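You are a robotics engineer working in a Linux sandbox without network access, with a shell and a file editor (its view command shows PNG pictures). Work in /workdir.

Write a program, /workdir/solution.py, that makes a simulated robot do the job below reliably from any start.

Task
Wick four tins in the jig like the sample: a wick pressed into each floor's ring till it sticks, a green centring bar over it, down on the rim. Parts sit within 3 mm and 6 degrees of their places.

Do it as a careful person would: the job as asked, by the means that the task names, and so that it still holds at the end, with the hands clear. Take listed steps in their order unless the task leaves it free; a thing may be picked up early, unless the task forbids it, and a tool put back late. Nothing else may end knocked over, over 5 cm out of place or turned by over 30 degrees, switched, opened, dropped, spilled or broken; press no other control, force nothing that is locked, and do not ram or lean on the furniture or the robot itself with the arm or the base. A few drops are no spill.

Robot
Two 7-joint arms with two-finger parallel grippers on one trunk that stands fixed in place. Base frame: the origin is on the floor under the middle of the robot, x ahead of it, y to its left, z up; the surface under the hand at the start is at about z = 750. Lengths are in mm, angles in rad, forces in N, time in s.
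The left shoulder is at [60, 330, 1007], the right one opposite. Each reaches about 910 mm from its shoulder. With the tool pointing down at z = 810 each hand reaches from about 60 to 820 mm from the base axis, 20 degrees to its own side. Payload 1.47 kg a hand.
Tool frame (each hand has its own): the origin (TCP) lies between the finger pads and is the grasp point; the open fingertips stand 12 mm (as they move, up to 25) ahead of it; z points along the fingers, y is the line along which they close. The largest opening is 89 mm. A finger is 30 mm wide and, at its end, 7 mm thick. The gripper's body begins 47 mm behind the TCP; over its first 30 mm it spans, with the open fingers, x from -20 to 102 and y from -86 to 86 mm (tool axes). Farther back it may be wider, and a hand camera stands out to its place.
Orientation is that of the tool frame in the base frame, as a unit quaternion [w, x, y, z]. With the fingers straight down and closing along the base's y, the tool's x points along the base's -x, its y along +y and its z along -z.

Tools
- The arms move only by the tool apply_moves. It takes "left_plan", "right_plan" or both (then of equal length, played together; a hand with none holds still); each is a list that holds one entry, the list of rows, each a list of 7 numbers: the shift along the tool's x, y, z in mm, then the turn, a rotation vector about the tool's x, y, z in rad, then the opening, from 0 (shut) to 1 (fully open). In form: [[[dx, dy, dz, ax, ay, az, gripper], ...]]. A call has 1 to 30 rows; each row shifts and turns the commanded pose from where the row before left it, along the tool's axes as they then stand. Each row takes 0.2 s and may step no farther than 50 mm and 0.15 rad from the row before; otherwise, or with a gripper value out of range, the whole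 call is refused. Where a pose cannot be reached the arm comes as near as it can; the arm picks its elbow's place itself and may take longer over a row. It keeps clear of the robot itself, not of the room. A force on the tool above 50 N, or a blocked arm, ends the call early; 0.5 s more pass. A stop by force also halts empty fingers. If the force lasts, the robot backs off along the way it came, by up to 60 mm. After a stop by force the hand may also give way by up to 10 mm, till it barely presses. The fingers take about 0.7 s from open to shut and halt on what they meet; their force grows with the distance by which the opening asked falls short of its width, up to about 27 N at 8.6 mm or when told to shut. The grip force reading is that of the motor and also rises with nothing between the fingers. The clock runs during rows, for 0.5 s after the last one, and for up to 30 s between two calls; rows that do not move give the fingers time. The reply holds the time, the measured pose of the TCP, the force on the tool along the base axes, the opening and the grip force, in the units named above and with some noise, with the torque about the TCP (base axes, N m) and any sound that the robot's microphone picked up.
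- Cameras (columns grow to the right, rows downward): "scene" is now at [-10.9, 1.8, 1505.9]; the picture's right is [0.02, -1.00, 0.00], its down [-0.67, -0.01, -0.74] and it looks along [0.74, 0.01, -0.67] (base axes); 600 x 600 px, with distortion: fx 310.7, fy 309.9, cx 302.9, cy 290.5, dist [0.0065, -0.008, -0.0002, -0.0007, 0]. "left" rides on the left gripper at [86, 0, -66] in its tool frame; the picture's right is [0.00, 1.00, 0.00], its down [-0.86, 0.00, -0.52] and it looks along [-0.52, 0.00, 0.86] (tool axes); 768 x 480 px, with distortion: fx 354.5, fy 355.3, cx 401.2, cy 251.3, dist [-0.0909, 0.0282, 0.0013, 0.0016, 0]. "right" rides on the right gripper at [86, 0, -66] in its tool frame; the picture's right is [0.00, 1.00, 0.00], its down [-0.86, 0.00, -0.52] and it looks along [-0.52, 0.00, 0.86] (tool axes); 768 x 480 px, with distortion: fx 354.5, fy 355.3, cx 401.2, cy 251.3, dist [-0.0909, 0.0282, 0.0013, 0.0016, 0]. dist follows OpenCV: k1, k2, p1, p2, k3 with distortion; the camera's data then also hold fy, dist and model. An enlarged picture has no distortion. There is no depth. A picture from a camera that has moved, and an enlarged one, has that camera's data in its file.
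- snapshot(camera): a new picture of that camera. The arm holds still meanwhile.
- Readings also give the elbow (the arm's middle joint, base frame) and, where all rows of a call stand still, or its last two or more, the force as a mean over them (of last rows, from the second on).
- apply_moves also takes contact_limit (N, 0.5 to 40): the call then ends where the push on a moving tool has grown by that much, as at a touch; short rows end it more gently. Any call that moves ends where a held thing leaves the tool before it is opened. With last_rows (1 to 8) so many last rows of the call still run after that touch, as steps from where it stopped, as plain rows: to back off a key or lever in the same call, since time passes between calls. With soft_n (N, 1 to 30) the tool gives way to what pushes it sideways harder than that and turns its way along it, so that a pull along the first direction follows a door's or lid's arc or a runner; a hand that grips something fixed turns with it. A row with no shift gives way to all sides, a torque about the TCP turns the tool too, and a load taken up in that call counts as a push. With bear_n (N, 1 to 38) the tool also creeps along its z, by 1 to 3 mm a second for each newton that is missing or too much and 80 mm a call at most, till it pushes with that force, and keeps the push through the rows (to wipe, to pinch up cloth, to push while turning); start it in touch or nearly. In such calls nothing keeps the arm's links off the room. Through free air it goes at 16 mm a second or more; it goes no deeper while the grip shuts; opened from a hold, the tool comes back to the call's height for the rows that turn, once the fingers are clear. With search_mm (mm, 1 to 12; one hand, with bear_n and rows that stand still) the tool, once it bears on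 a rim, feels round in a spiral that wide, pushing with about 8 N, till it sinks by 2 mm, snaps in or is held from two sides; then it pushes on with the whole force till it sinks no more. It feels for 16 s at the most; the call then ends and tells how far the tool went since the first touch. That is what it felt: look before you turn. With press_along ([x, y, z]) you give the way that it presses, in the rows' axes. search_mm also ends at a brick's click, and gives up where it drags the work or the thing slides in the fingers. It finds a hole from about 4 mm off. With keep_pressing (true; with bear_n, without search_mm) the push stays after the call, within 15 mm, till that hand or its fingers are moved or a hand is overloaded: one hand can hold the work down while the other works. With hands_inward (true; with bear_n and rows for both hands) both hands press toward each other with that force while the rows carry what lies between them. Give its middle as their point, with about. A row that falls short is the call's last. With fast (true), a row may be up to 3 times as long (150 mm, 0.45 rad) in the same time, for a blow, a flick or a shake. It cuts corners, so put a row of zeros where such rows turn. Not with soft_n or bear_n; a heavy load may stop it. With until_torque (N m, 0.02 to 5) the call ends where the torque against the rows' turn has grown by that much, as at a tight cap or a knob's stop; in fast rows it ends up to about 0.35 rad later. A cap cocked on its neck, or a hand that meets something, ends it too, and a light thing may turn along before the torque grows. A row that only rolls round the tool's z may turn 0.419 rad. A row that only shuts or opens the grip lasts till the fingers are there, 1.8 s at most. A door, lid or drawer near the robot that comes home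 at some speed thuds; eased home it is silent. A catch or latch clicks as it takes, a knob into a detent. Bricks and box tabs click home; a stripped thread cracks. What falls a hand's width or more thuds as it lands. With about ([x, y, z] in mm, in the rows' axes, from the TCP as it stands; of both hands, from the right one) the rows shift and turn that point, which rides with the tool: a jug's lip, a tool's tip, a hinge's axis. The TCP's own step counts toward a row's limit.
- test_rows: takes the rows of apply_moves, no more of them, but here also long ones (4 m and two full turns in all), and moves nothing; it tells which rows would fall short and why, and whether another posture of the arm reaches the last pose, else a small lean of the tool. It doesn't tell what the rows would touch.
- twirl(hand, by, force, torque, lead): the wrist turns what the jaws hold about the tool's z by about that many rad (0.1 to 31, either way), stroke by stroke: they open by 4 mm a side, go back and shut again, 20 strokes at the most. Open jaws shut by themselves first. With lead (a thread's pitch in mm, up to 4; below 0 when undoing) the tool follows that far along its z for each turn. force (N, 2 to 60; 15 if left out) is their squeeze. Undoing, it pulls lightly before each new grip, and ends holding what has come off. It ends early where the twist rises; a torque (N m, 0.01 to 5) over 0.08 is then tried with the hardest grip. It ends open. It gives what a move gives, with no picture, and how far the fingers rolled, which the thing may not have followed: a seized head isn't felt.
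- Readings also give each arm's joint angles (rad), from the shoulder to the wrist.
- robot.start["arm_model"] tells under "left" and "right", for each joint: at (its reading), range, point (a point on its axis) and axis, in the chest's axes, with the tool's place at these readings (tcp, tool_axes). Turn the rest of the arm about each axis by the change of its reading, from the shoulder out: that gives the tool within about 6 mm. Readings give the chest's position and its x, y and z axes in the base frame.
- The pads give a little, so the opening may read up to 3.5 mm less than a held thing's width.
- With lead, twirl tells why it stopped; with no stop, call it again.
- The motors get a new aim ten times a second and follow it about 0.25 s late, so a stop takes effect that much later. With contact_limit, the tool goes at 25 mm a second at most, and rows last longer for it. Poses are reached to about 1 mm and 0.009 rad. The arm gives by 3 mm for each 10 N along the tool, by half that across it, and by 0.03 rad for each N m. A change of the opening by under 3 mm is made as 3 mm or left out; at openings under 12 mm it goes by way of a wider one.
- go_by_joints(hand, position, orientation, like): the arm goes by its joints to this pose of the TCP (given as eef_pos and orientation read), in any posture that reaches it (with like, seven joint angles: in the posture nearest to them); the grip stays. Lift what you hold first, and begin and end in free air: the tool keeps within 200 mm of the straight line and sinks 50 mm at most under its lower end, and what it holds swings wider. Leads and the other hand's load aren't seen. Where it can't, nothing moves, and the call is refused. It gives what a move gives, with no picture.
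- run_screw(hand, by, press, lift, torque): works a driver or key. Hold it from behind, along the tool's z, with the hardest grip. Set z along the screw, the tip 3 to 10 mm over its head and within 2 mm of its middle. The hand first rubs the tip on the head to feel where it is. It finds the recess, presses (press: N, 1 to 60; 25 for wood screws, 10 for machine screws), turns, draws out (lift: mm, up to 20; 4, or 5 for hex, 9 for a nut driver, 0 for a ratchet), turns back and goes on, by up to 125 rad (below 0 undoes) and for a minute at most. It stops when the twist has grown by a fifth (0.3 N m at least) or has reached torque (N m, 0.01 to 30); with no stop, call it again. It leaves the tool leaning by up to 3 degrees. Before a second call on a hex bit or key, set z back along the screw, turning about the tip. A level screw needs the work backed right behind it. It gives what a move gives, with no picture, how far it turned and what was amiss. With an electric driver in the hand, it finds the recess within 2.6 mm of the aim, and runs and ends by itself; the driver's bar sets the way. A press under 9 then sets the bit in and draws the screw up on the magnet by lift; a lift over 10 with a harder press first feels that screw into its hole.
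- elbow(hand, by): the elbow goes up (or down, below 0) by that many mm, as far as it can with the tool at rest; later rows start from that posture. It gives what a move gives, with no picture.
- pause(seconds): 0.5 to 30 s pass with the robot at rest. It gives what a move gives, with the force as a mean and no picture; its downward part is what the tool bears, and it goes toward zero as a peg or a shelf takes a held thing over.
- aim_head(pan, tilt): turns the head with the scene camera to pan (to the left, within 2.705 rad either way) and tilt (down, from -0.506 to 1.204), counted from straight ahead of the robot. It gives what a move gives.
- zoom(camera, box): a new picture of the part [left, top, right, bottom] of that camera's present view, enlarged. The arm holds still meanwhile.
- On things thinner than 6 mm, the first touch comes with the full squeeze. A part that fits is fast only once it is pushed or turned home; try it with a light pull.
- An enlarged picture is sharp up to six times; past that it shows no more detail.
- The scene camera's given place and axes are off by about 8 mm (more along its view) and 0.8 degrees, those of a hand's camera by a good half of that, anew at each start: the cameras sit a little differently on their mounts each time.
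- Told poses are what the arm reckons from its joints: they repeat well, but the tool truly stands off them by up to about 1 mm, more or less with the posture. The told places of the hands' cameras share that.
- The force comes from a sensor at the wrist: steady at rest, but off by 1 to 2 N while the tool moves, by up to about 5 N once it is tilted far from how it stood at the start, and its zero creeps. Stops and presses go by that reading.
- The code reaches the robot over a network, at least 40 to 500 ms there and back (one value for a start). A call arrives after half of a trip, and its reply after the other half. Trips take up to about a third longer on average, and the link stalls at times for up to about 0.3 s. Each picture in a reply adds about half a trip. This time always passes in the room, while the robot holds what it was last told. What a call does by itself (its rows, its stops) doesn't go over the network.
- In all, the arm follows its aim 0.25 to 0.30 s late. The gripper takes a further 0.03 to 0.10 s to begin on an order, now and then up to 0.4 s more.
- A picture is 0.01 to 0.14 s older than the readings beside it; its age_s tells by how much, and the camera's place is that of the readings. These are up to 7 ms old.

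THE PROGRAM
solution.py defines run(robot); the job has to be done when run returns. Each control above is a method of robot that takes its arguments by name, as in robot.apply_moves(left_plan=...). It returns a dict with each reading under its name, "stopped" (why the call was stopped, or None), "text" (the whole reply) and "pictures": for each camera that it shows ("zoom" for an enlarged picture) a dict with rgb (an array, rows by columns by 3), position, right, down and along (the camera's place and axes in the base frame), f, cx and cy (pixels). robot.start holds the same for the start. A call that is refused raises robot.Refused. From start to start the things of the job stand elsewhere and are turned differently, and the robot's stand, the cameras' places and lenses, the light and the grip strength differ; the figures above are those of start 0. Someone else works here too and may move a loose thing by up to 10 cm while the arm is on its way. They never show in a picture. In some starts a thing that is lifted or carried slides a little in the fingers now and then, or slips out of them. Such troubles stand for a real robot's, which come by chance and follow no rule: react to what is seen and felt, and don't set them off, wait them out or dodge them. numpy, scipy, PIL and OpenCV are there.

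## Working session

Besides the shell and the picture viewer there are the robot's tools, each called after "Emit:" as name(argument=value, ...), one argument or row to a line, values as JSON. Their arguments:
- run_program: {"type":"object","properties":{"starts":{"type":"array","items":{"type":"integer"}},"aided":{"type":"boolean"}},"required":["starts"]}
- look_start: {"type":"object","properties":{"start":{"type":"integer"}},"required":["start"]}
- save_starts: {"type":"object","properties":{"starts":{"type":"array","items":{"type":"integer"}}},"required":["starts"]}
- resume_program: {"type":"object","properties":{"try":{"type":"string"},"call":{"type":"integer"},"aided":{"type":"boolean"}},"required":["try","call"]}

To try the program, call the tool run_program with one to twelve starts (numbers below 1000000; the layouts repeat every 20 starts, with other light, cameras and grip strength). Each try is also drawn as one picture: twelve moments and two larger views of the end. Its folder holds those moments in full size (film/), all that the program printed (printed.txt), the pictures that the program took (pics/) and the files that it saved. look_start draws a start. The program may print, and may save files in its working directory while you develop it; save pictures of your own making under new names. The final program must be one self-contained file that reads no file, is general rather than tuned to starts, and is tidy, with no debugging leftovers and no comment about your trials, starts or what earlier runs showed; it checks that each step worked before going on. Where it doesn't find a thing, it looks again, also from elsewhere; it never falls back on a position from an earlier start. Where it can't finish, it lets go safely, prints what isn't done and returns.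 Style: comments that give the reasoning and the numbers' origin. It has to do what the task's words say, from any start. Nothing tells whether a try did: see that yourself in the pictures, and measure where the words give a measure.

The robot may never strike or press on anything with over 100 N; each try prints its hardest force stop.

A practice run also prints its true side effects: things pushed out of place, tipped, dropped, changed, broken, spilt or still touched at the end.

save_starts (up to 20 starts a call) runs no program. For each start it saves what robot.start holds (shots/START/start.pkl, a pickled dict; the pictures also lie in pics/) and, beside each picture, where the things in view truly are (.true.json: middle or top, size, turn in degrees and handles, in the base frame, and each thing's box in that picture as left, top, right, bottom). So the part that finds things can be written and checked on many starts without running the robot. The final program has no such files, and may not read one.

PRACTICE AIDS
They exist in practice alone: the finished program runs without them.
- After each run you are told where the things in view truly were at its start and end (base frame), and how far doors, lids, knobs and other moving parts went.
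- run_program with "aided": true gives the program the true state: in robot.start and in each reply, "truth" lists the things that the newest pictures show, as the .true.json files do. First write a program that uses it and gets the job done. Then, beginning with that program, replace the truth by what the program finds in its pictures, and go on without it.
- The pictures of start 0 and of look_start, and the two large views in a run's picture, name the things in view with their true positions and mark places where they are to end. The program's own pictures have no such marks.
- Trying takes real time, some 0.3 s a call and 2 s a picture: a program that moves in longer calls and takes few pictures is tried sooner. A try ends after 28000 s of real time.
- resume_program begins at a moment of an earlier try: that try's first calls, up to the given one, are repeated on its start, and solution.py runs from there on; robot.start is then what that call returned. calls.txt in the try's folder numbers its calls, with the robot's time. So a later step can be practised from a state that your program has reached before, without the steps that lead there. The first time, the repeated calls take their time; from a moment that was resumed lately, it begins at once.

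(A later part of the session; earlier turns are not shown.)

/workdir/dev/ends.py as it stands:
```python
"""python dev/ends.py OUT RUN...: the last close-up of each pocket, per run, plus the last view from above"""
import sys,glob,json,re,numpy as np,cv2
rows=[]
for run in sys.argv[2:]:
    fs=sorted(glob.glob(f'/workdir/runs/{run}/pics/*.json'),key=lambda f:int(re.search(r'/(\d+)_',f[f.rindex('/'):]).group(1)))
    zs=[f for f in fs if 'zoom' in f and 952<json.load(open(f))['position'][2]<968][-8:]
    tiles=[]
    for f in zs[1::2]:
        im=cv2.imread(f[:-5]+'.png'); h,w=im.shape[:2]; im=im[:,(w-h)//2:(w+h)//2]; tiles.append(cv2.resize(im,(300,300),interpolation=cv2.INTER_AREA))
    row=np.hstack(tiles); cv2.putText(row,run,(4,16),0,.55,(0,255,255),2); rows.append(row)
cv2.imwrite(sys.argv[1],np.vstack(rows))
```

View /tmp/ends1.png

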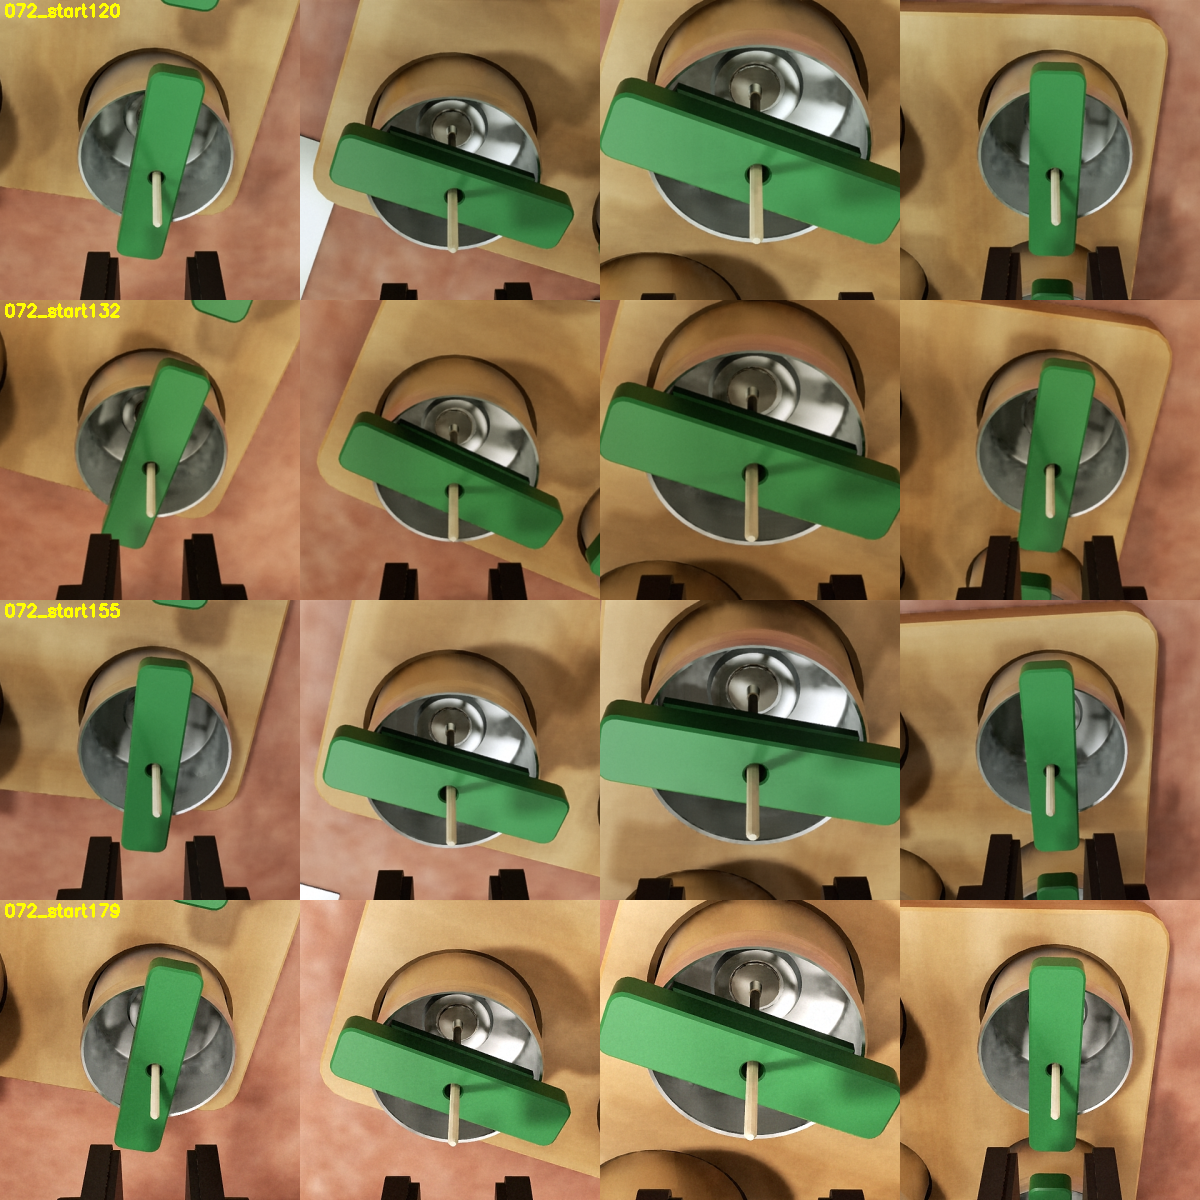

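Emit:
run_program(
  starts=[201,302,403,504,605,706,807,908],
)

```text
start 201: the program ran to its end; ended at 1342 s after 964 calls; force stops 0; side effects: none; picture: runs/073_start201/film.png
truly, at the start (base frame, mm): wicking jig middle [465.0, 140.0, 761.0], turned -90.0 degrees; candle tin middle [409.0, 394.0, 771.0], turned -32.0 degrees; tabbed wick middle [499.0, -58.0, 796.0], turned -104.0 degrees; centring bar middle [389.0, -91.0, 758.0], turned 39.0 degrees; candle tin middle [306.0, 288.0, 771.0], turned 174.0 degrees; tabbed wick middle [490.0, -95.0, 796.0], turned -104.0 degrees; centring bar middle [302.0, 165.0, 758.0], turned -160.0 degrees; candle tin middle [468.0, 279.0, 771.0], turned -87.0 degrees; tabbed wick middle [481.0, -132.0, 796.0], turned -104.0 degrees; centring bar middle [289.0, -92.0, 758.0], turned 63.0 degrees; candle tin middle [454.0, 485.0, 771.0], turned 172.0 degrees; tabbed wick middle [472.0, -169.0, 796.0], turned -104.0 degrees; centring bar middle [336.0, 12.0, 758.0], turned -79.0 degrees; wick plate middle [482.0, -113.0, 754.0], turned -104.0 degrees; metal sheet middle [679.0, -138.0, 751.0], turned -93.0 degrees; candle jar middle [739.0, -51.0, 798.0], turned -20.0 degrees
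truly, at the end (base frame, mm): wicking jig middle [465.0, 140.0, 761.0], turned -90.0 degrees; candle tin middle [417.0, 188.0, 783.0], turned -57.0 degrees; centring bar middle [512.0, 93.0, 806.0], turned 91.0 degrees; candle tin middle [417.0, 93.0, 783.0], turned 15.0 degrees; centring bar middle [512.0, 187.0, 806.0], turned -88.0 degrees; candle tin middle [512.0, 92.0, 783.0], turned -120.0 degrees; tabbed wick middle [512.0, 93.0, 803.0], turned -155.0 degrees; centring bar middle [417.0, 92.0, 806.0], turned 89.0 degrees; candle tin middle [512.0, 187.0, 783.0], turned 135.0 degrees; tabbed wick middle [418.0, 92.0, 803.0], turned -95.0 degrees; centring bar middle [416.0, 188.0, 806.0], turned -90.0 degrees; wick plate middle [482.0, -113.0, 754.0], turned -103.0 degrees; metal sheet middle [679.0, -138.0, 751.0], turned -93.0 degrees; candle jar middle [739.0, -51.0, 798.0], turned -20.0 degrees; sample board middle [661.0, 167.0, 793.0], turned -105.0 degrees; scent strip middle [783.0, 51.0, 783.0], turned -120.0 degrees
truly, parts that move: spray button slides from 0 (shut) to 4 (open) mm: -0 at the start, -0 to -0 on the way, -0 at the end
Looking again: the tin does not go into its pocket.
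Looking again: the bar does not go down on the rim.
Looking again: apply_moves was refused (row 4 steps farther than a row can; nothing moved).
All four tins are wicked.

start 302: the program ran to its end; ended at 718 s after 629 calls; force stops 0; side effects: none; picture: runs/073_start302/film.png
truly, at the start (base frame, mm): wicking jig middle [572.0, 201.0, 761.0], turned -92.0 degrees; candle tin middle [584.0, 506.0, 771.0], turned -136.0 degrees; tabbed wick middle [690.0, -3.0, 796.0], turned -96.0 degrees; centring bar middle [598.0, -72.0, 758.0], turned 97.0 degrees; candle tin middle [610.0, 391.0, 771.0], turned -38.0 degrees; tabbed wick middle [687.0, -41.0, 796.0], turned -96.0 degrees; centring bar middle [513.0, -78.0, 758.0], turned 25.0 degrees; candle tin middle [495.0, 359.0, 771.0], turned -10.0 degrees; tabbed wick middle [683.0, -78.0, 796.0], turned -96.0 degrees; centring bar middle [468.0, 32.0, 758.0], turned -94.0 degrees; candle tin middle [696.0, 530.0, 771.0], turned 116.0 degrees; tabbed wick middle [679.0, -116.0, 796.0], turned -96.0 degrees; centring bar middle [555.0, 9.0, 758.0], turned -8.0 degrees; wick plate middle [682.0, -59.0, 754.0], turned -96.0 degrees
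truly, at the end (base frame, mm): wicking jig middle [569.0, 198.0, 761.0], turned -91.0 degrees; candle tin middle [521.0, 247.0, 783.0], turned -169.0 degrees; centring bar middle [519.0, 151.0, 806.0], turned 90.0 degrees; candle tin middle [615.0, 149.0, 783.0], turned -60.0 degrees; centring bar middle [615.0, 150.0, 806.0], turned 89.0 degrees; candle tin middle [520.0, 151.0, 783.0], turned -30.0 degrees; tabbed wick middle [615.0, 149.0, 803.0], turned -68.0 degrees; centring bar middle [617.0, 246.0, 806.0], turned -91.0 degrees; candle tin middle [616.0, 245.0, 783.0], turned 100.0 degrees; tabbed wick middle [520.0, 151.0, 803.0], turned -55.0 degrees; centring bar middle [522.0, 246.0, 806.0], turned 87.0 degrees; wick plate middle [682.0, -59.0, 754.0], turned -96.0 degrees; metal sheet middle [879.0, -88.0, 751.0], turned -93.0 degrees; candle jar middle [939.0, -1.0, 798.0], turned -20.0 degrees
All four tins are wicked.

start 403: the program ran to its end; ended at 781 s after 668 calls; force stops 0; side effects: none; picture: runs/073_start403/film.png
truly, at the start (base frame, mm): wicking jig middle [547.0, 176.0, 761.0], turned -171.0 degrees; candle tin middle [445.0, 450.0, 771.0], turned 117.0 degrees; tabbed wick middle [641.0, -16.0, 796.0], turned -101.0 degrees; centring bar middle [491.0, -153.0, 758.0], turned 164.0 degrees; candle tin middle [542.0, 371.0, 771.0], turned 81.0 degrees; tabbed wick middle [634.0, -54.0, 796.0], turned -101.0 degrees; centring bar middle [498.0, 8.0, 758.0], turned -31.0 degrees; candle tin middle [642.0, 371.0, 771.0], turned -83.0 degrees; tabbed wick middle [626.0, -91.0, 796.0], turned -101.0 degrees; centring bar middle [531.0, -80.0, 758.0], turned 127.0 degrees; candle tin middle [472.0,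 561.0, 771.0], turned -47.0 degrees; tabbed wick middle [619.0, -128.0, 796.0], turned -101.0 degrees; centring bar middle [448.0, -79.0, 758.0], turned -85.0 degrees; wick plate middle [627.0, -72.0, 754.0], turned -101.0 degrees
truly, at the end (base frame, mm): wicking jig middle [546.0, 176.0, 761.0], turned -171.0 degrees; candle tin middle [600.0, 137.0, 783.0], turned 81.0 degrees; centring bar middle [507.0, 122.0, 806.0], turned -82.0 degrees; candle tin middle [506.0, 122.0, 783.0], turned 54.0 degrees; centring bar middle [586.0, 231.0, 806.0], turned -81.0 degrees; candle tin middle [491.0, 215.0, 783.0], turned -32.0 degrees; tabbed wick middle [600.0, 137.0, 803.0], turned -67.0 degrees; centring bar middle [601.0, 137.0, 806.0], turned 99.0 degrees; candle tin middle [586.0, 230.0, 783.0], turned -87.0 degrees; tabbed wick middle [506.0, 121.0, 803.0], turned -88.0 degrees; centring bar middle [492.0, 215.0, 806.0], turned -81.0 degrees; wick plate middle [627.0, -70.0, 754.0], turned -101.0 degrees; metal sheet middle [829.0, -88.0, 751.0], turned -93.0 degrees; candle jar middle [889.0, -1.0, 798.0], turned -20.0 degrees
Looking again: the bar is not between the fingers.
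All four tins are wicked.

start 504: the program ran to its end; ended at 741 s after 642 calls; force stops 0; side effects: none; picture: runs/073_start504/film.png
truly, at the start (base frame, mm): wicking jig middle [465.0, 240.0, 761.0], turned -90.0 degrees; candle tin middle [443.0, 452.0, 771.0], turned -40.0 degrees; tabbed wick middle [499.0, 36.0, 796.0], turned -95.0 degrees; centring bar middle [391.0, -28.0, 758.0], turned -113.0 degrees; candle tin middle [413.0, 560.0, 771.0], turned -32.0 degrees; tabbed wick middle [496.0, -2.0, 796.0], turned -95.0 degrees; centring bar middle [374.0, 430.0, 758.0], turned 94.0 degrees; candle tin middle [382.0, 85.0, 771.0], turned 125.0 degrees; tabbed wick middle [493.0, -39.0, 796.0], turned -95.0 degrees; centring bar middle [318.0, 232.0, 758.0], turned -55.0 degrees; candle tin middle [310.0, 433.0, 771.0], turned -98.0 degrees; tabbed wick middle [490.0, -77.0, 796.0], turned -95.0 degrees; centring bar middle [292.0, -55.0, 758.0], turned -70.0 degrees; wick plate middle [492.0, -20.0, 754.0], turned -95.0 degrees; sample board middle [626.0, 349.0, 793.0], turned -84.0 degrees; metal sheet middle [679.0, -38.0, 751.0], turned -93.0 degrees
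truly, at the end (base frame, mm): wicking jig middle [464.0, 239.0, 761.0], turned -90.0 degrees; candle tin middle [416.0, 287.0, 783.0], turned -56.0 degrees; tabbed wick middle [511.0, 285.0, 803.0], turned -127.0 degrees; centring bar middle [511.0, 191.0, 806.0], turned -90.0 degrees; candle tin middle [511.0, 286.0, 783.0], turned -66.0 degrees; centring bar middle [416.0, 287.0, 806.0], turned 88.0 degrees; candle tin middle [416.0, 191.0, 783.0], turned 142.0 degrees; tabbed wick middle [510.0, 191.0, 803.0], turned -142.0 degrees; centring bar middle [511.0, 286.0, 806.0], turned -89.0 degrees; candle tin middle [511.0, 191.0, 783.0], turned -144.0 degrees; tabbed wick middle [417.0, 192.0, 803.0], turned -68.0 degrees; centring bar middle [416.0, 191.0, 806.0], turned -90.0 degrees; wick plate middle [490.0, -20.0, 754.0], turned -94.0 degrees; metal sheet middle [679.0, -38.0, 751.0], turned -93.0 degrees; candle jar middle [739.0, 49.0, 798.0], turned -20.0 degrees; scent strip middle [831.0, -198.0, 750.0], turned 21.0 degrees
truly, parts that move: spray button slides from 0 (shut) to 4 (open) mm: -0 at the start, -0 to -0 on the way, -0 at the end
All four tins are wicked.

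start 605: the program ran to its end; ended at 980 s after 770 calls; force stops 0; side effects: none; picture: runs/073_start605/film.png
truly, at the start (base frame, mm): wicking jig middle [549.0, 216.0, 761.0], turned -79.0 degrees; candle tin middle [608.0, 390.0, 771.0], turned 94.0 degrees; tabbed wick middle [630.0, 68.0, 796.0], turned -87.0 degrees; centring bar middle [539.0, 58.0, 758.0], turned 2.0 degrees; candle tin middle [616.0, 624.0, 771.0], turned 86.0 degrees; tabbed wick middle [632.0, 30.0, 796.0], turned -87.0 degrees; centring bar middle [449.0, 32.0, 758.0], turned 121.0 degrees; candle tin middle [583.0, 537.0, 771.0], turned -112.0 degrees; tabbed wick middle [634.0, -8.0, 796.0], turned -87.0 degrees; centring bar middle [517.0, -42.0, 758.0], turned 65.0 degrees; candle tin middle [479.0, 489.0, 771.0], turned 87.0 degrees; tabbed wick middle [637.0, -46.0, 796.0], turned -87.0 degrees; centring bar middle [449.0, -85.0, 758.0], turned -75.0 degrees; wick plate middle [630.0, 11.0, 754.0], turned -87.0 degrees
truly, at the end (base frame, mm): wicking jig middle [549.0, 216.0, 761.0], turned -79.0 degrees; candle tin middle [511.0, 161.0, 783.0], turned 77.0 degrees; tabbed wick middle [587.0, 271.0, 803.0], turned -76.0 degrees; centring bar middle [587.0, 272.0, 806.0], turned 101.0 degrees; candle tin middle [586.0, 271.0, 783.0], turned 58.0 degrees; centring bar middle [493.0, 255.0, 806.0], turned 100.0 degrees; candle tin middle [493.0, 254.0, 783.0], turned -142.0 degrees; tabbed wick middle [605.0, 178.0, 803.0], turned -127.0 degrees; centring bar middle [604.0, 178.0, 806.0], turned 100.0 degrees; candle tin middle [604.0, 178.0, 783.0], turned 43.0 degrees; tabbed wick middle [512.0, 162.0, 803.0], turned -79.0 degrees;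 centring bar middle [511.0, 162.0, 806.0], turned -84.0 degrees; wick plate middle [629.0, 11.0, 754.0], turned -86.0 degrees; metal sheet middle [829.0, -38.0, 751.0], turned -93.0 degrees; candle jar middle [889.0, 49.0, 798.0], turned -20.0 degrees
Looking again: the left arm stopped in row 7 (left hand): the held thing left the tool.
All four tins are wicked.

start 706: the program ran to its end; ended at 1213 s after 779 calls; force stops 0; side effects: none; picture: runs/073_start706/film.png
truly, at the start (base frame, mm): wicking jig middle [665.0, 240.0, 761.0], turned -90.0 degrees; candle tin middle [582.0, 431.0, 771.0], turned -105.0 degrees; tabbed wick middle [642.0, 82.0, 796.0], turned -84.0 degrees; centring bar middle [549.0, 58.0, 758.0], turned -168.0 degrees; candle tin middle [587.0, 566.0, 771.0], turned -35.0 degrees; tabbed wick middle [645.0, 45.0, 796.0], turned -84.0 degrees; centring bar middle [510.0, 302.0, 758.0], turned -27.0 degrees; candle tin middle [688.0, 396.0, 771.0], turned 67.0 degrees; tabbed wick middle [649.0, 7.0, 796.0], turned -84.0 degrees; centring bar middle [537.0, -58.0, 758.0], turned -55.0 degrees; candle tin middle [492.0, 418.0, 771.0], turned -22.0 degrees; tabbed wick middle [653.0, -31.0, 796.0], turned -84.0 degrees; centring bar middle [507.0, 209.0, 758.0], turned 16.0 degrees; wick plate middle [644.0, 25.0, 754.0], turned -84.0 degrees; sample board middle [818.0, 313.0, 793.0], turned -90.0 degrees
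truly, at the end (base frame, mm): wicking jig middle [665.0, 240.0, 761.0], turned -90.0 degrees; candle tin middle [617.0, 287.0, 783.0], turned -117.0 degrees; centring bar middle [713.0, 192.0, 806.0], turned -89.0 degrees; candle tin middle [712.0, 288.0, 783.0], turned -57.0 degrees; centring bar middle [618.0, 287.0, 806.0], turned -89.0 degrees; candle tin middle [712.0, 192.0, 783.0], turned 48.0 degrees; tabbed wick middle [713.0, 192.0, 803.0], turned -141.0 degrees; centring bar middle [617.0, 192.0, 806.0], turned -91.0 degrees; candle tin middle [617.0, 192.0, 783.0], turned -54.0 degrees; tabbed wick middle [617.0, 192.0, 803.0], turned -68.0 degrees; centring bar middle [712.0, 287.0, 806.0], turned 90.0 degrees; wick plate middle [644.0, 25.0, 754.0], turned -84.0 degrees; metal sheet middle [879.0, -38.0, 751.0], turned -93.0 degrees; candle jar middle [939.0, 49.0, 798.0], turned -20.0 degrees
truly, parts that move: spray button slides from 0 (shut) to 4 (open) mm: -0 at the start, -0 to -0 on the way, -0 at the end
Looking again: the hand met something on its way to the tin.
Looking again: the bar does not go down on the rim.
All four tins are wicked.

start 807: the program ran to its end; ended at 700 s after 639 calls; force stops 0; side effects: none; picture: runs/073_start807/film.png
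truly, at the start (base frame, mm): wicking jig middle [515.0, 190.0, 761.0], turned -90.0 degrees; candle tin middle [381.0, 429.0, 771.0], turned 126.0 degrees; tabbed wick middle [537.0, 44.0, 796.0], turned -91.0 degrees; centring bar middle [465.0, -24.0, 758.0], turned 69.0 degrees; candle tin middle [537.0, 534.0, 771.0], turned -173.0 degrees; tabbed wick middle [537.0, 6.0, 796.0], turned -91.0 degrees; centring bar middle [387.0, -159.0, 758.0], turned 129.0 degrees; candle tin middle [358.0, 232.0, 771.0], turned -127.0 degrees; tabbed wick middle [536.0, -32.0, 796.0], turned -91.0 degrees; centring bar middle [430.0, 59.0, 758.0], turned 171.0 degrees; candle tin middle [532.0, 340.0, 771.0], turned -94.0 degrees; tabbed wick middle [535.0, -70.0, 796.0], turned -91.0 degrees; centring bar middle [463.0, -134.0, 758.0], turned -97.0 degrees; metal sheet middle [729.0, -88.0, 751.0], turned -93.0 degrees; scent strip middle [874.0, -288.0, 750.0], turned 8.0 degrees; scent strip middle [881.0, -248.0, 750.0], turned 21.0 degrees
truly, at the end (base frame, mm): wicking jig middle [515.0, 190.0, 761.0], turned -90.0 degrees; candle tin middle [467.0, 237.0, 783.0], turned 97.0 degrees; tabbed wick middle [563.0, 237.0, 803.0], turned -122.0 degrees; centring bar middle [467.0, 238.0, 806.0], turned 91.0 degrees; candle tin middle [562.0, 237.0, 783.0], turned 150.0 degrees; centring bar middle [467.0, 141.0, 806.0], turned 90.0 degrees; candle tin middle [467.0, 142.0, 783.0], turned -140.0 degrees; tabbed wick middle [563.0, 142.0, 803.0], turned -136.0 degrees; centring bar middle [563.0, 237.0, 806.0], turned -89.0 degrees; candle tin middle [562.0, 142.0, 783.0], turned -113.0 degrees; tabbed wick middle [466.0, 141.0, 803.0], turned -100.0 degrees; centring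 bar middle [563.0, 142.0, 806.0], turned -89.0 degrees; wick plate middle [533.0, -13.0, 754.0], turned -91.0 degrees; metal sheet middle [729.0, -88.0, 751.0], turned -93.0 degrees; candle jar middle [789.0, -1.0, 798.0], turned -20.0 degrees; scent strip middle [881.0, -248.0, 750.0], turned 21.0 degrees
truly, parts that move: spray button slides from 0 (shut) to 4 (open) mm: -0 at the start, -0 to -0 on the way, -0 at the end
All four tins are wicked.

start 908: the program ran to its end; ended at 750 s after 699 calls; force stops 0; side effects: none; picture: runs/073_start908/film.png
truly, at the start (base frame, mm): wicking jig middle [515.0, 140.0, 761.0], turned -90.0 degrees; candle tin middle [451.0, 335.0, 771.0], turned -80.0 degrees; tabbed wick middle [540.0, -62.0, 796.0], turned -86.0 degrees; centring bar middle [363.0, 99.0, 758.0], turned -92.0 degrees; candle tin middle [378.0, 424.0, 771.0], turned 66.0 degrees; tabbed wick middle [542.0, -100.0, 796.0], turned -86.0 degrees; centring bar middle [456.0, -44.0, 758.0], turned 77.0 degrees; candle tin middle [483.0, 466.0, 771.0], turned -9.0 degrees; tabbed wick middle [545.0, -138.0, 796.0], turned -86.0 degrees; centring bar middle [368.0, -83.0, 758.0], turned -66.0 degrees; candle tin middle [365.0, 229.0, 771.0], turned 23.0 degrees; tabbed wick middle [548.0, -176.0, 796.0], turned -86.0 degrees; centring bar middle [462.0, -198.0, 758.0], turned -71.0 degrees; wick plate middle [541.0, -119.0, 754.0], turned -86.0 degrees; sample board middle [695.0, 156.0, 793.0], turned -88.0 degrees; metal sheet middle [729.0, -138.0, 751.0], turned -93.0 degrees
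truly, at the end (base frame, mm): wicking jig middle [515.0, 140.0, 761.0], turned -90.0 degrees; candle tin middle [562.0, 92.0, 783.0], turned -114.0 degrees; tabbed wick middle [562.0, 188.0, 803.0], turned -132.0 degrees; centring bar middle [562.0, 187.0, 806.0], turned -89.0 degrees; candle tin middle [467.0, 187.0, 783.0], turned 37.0 degrees; centring bar middle [467.0, 187.0, 806.0], turned 91.0 degrees; candle tin middle [562.0, 188.0, 783.0], turned -39.0 degrees; tabbed wick middle [562.0, 91.0, 803.0], turned -158.0 degrees; centring bar middle [562.0, 92.0, 806.0], turned -90.0 degrees; candle tin middle [467.0, 92.0, 783.0], turned 9.0 degrees; tabbed wick middle [468.0, 92.0, 803.0], turned -69.0 degrees; centring bar middle [468.0, 92.0, 806.0], turned -90.0 degrees; wick plate middle [540.0, -119.0, 754.0], turned -85.0 degrees; metal sheet middle [729.0, -138.0, 751.0], turned -93.0 degrees; candle jar middle [789.0, -51.0, 798.0], turned -20.0 degrees; sample board middle [695.0, 156.0, 793.0], turned -88.0 degrees
truly, parts that move: spray button slides from 0 (shut) to 4 (open) mm: -0 at the start, -0 to -0 on the way, -0 at the end
Looking again: the bar is not between the fingers.
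All four tins are wicked.
```

```bash
cd /workdir; for r in runs/073_*; do echo "$r: $(tr '\n' '|' < $r/printed.txt)"; done
```

```text
runs/073_start201: Looking again: the tin does not go into its pocket.|Looking again: the bar does not go down on the rim.|Looking again: apply_moves was refused (row 4 steps farther than a row can; nothing moved).|All four tins are wicked.|
runs/073_start302: All four tins are wicked.|
runs/073_start403: Looking again: the bar is not between the fingers.|All four tins are wicked.|
runs/073_start504: All four tins are wicked.|
runs/073_start605: Looking again: the left arm stopped in row 7 (left hand): the held thing left the tool.|All four tins are wicked.|
runs/073_start706: Looking again: the hand met something on its way to the tin.|Looking again: the bar does not go down on the rim.|All four tins are wicked.|
runs/073_start807: All four tins are wicked.|
runs/073_start908: Looking again: the bar is not between the fingers.|All four tins are wicked.|
```

```bash
cd /workdir; python dev/ends.py /tmp/ends2.png 073_start201 073_start302 073_start403 073_start504; python dev/ends.py /tmp/ends3.png 073_start605 073_start706 073_start807 073_start908; grep -n -i -B6 -A2 "refus" runs/073_start201/calls.txt | head -20; grep -c go_by_joints runs/07[23]_*/calls.txt
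```

```text
runs/072_start120/calls.txt:5
runs/072_start132/calls.txt:2
runs/072_start155/calls.txt:3
runs/072_start179/calls.txt:3
runs/073_start201/calls.txt:5
runs/073_start302/calls.txt:1
runs/073_start403/calls.txt:1
runs/073_start504/calls.txt:4
runs/073_start605/calls.txt:2
runs/073_start706/calls.txt:1
runs/073_start807/calls.txt:3
runs/073_start908/calls.txt:4
```

View /tmp/ends2.png

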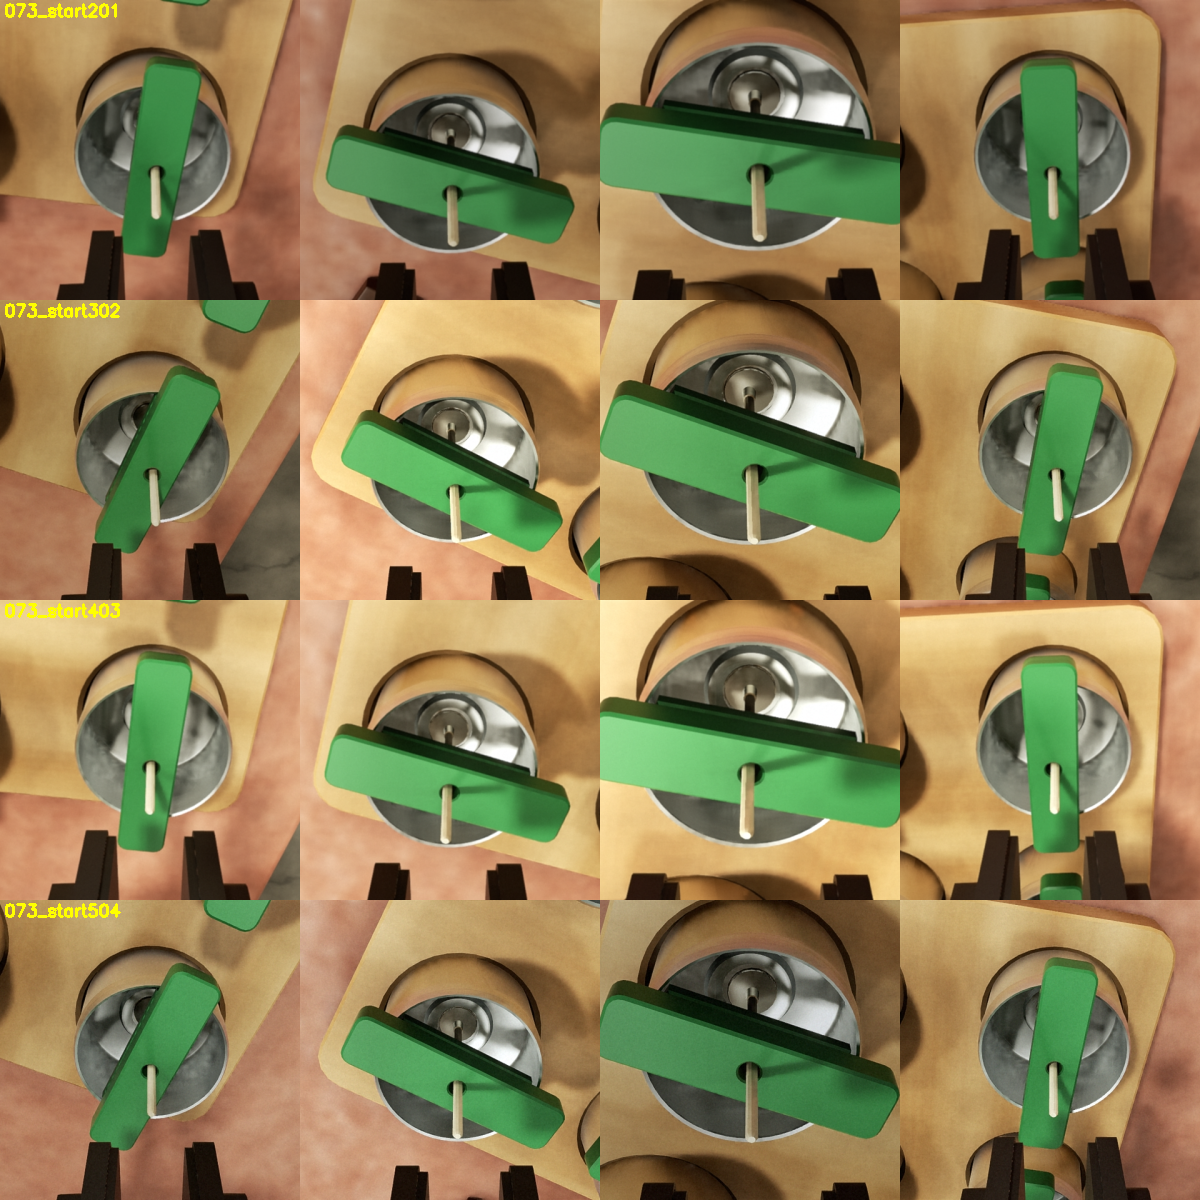

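View /tmp/ends3.png

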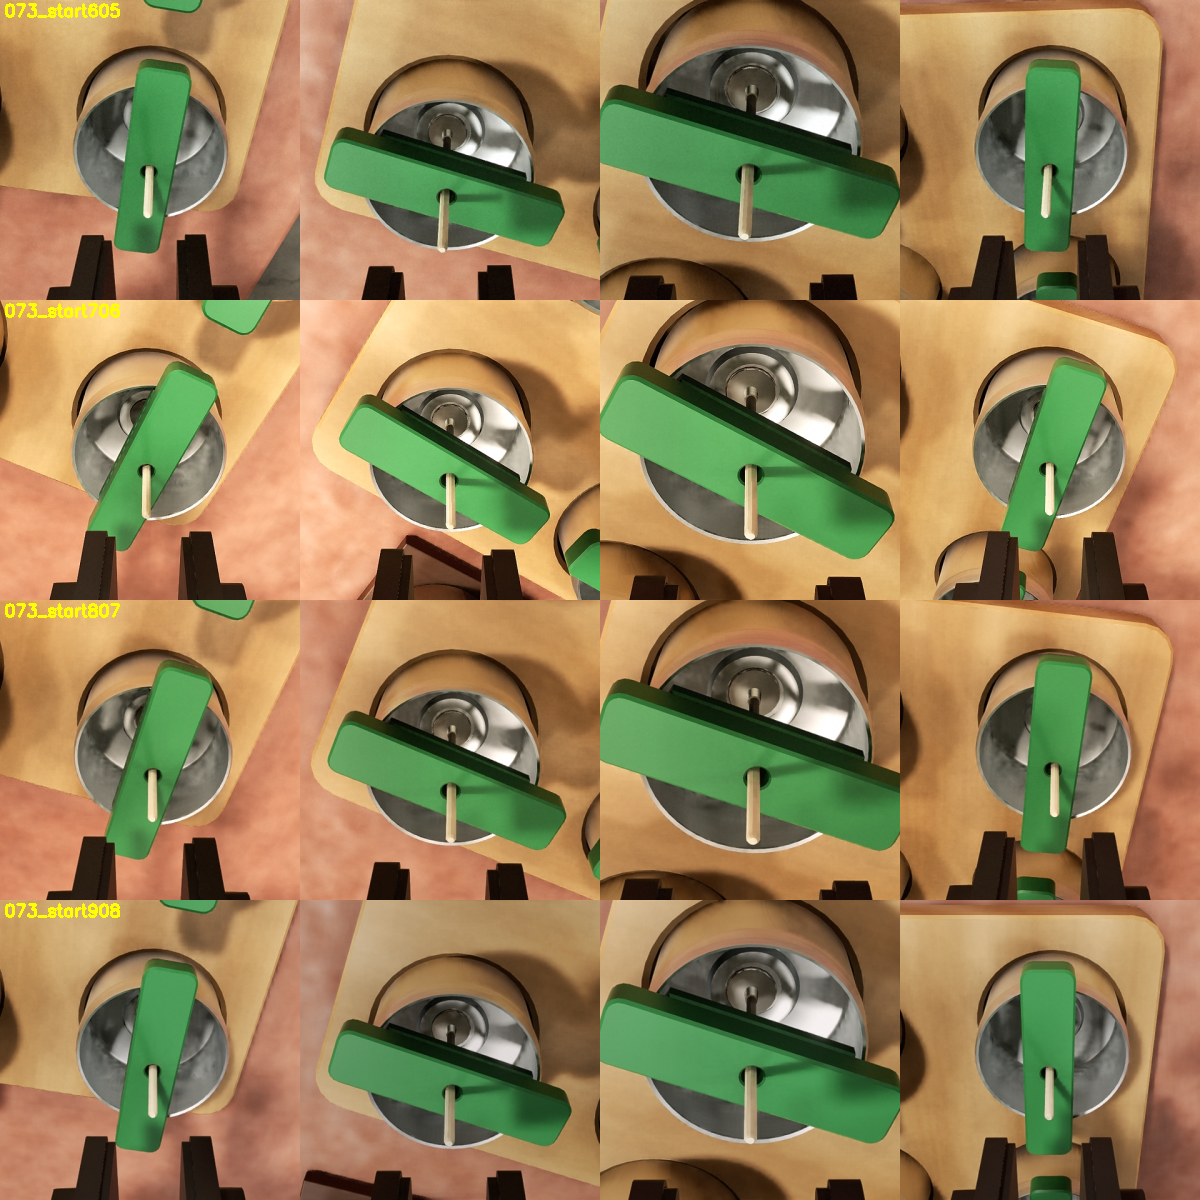

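```bash
cd /workdir; cmp solution.py dev/cand1.py && echo same; wc -l solution.py; ls runs | tail -15
```

```text
same
1703 solution.py
069_start18
070_start18
071_start18
072_start120
072_start132
072_start155
072_start179
073_start201
073_start302
073_start403
073_start504
073_start605
073_start706
073_start807
073_start908
```

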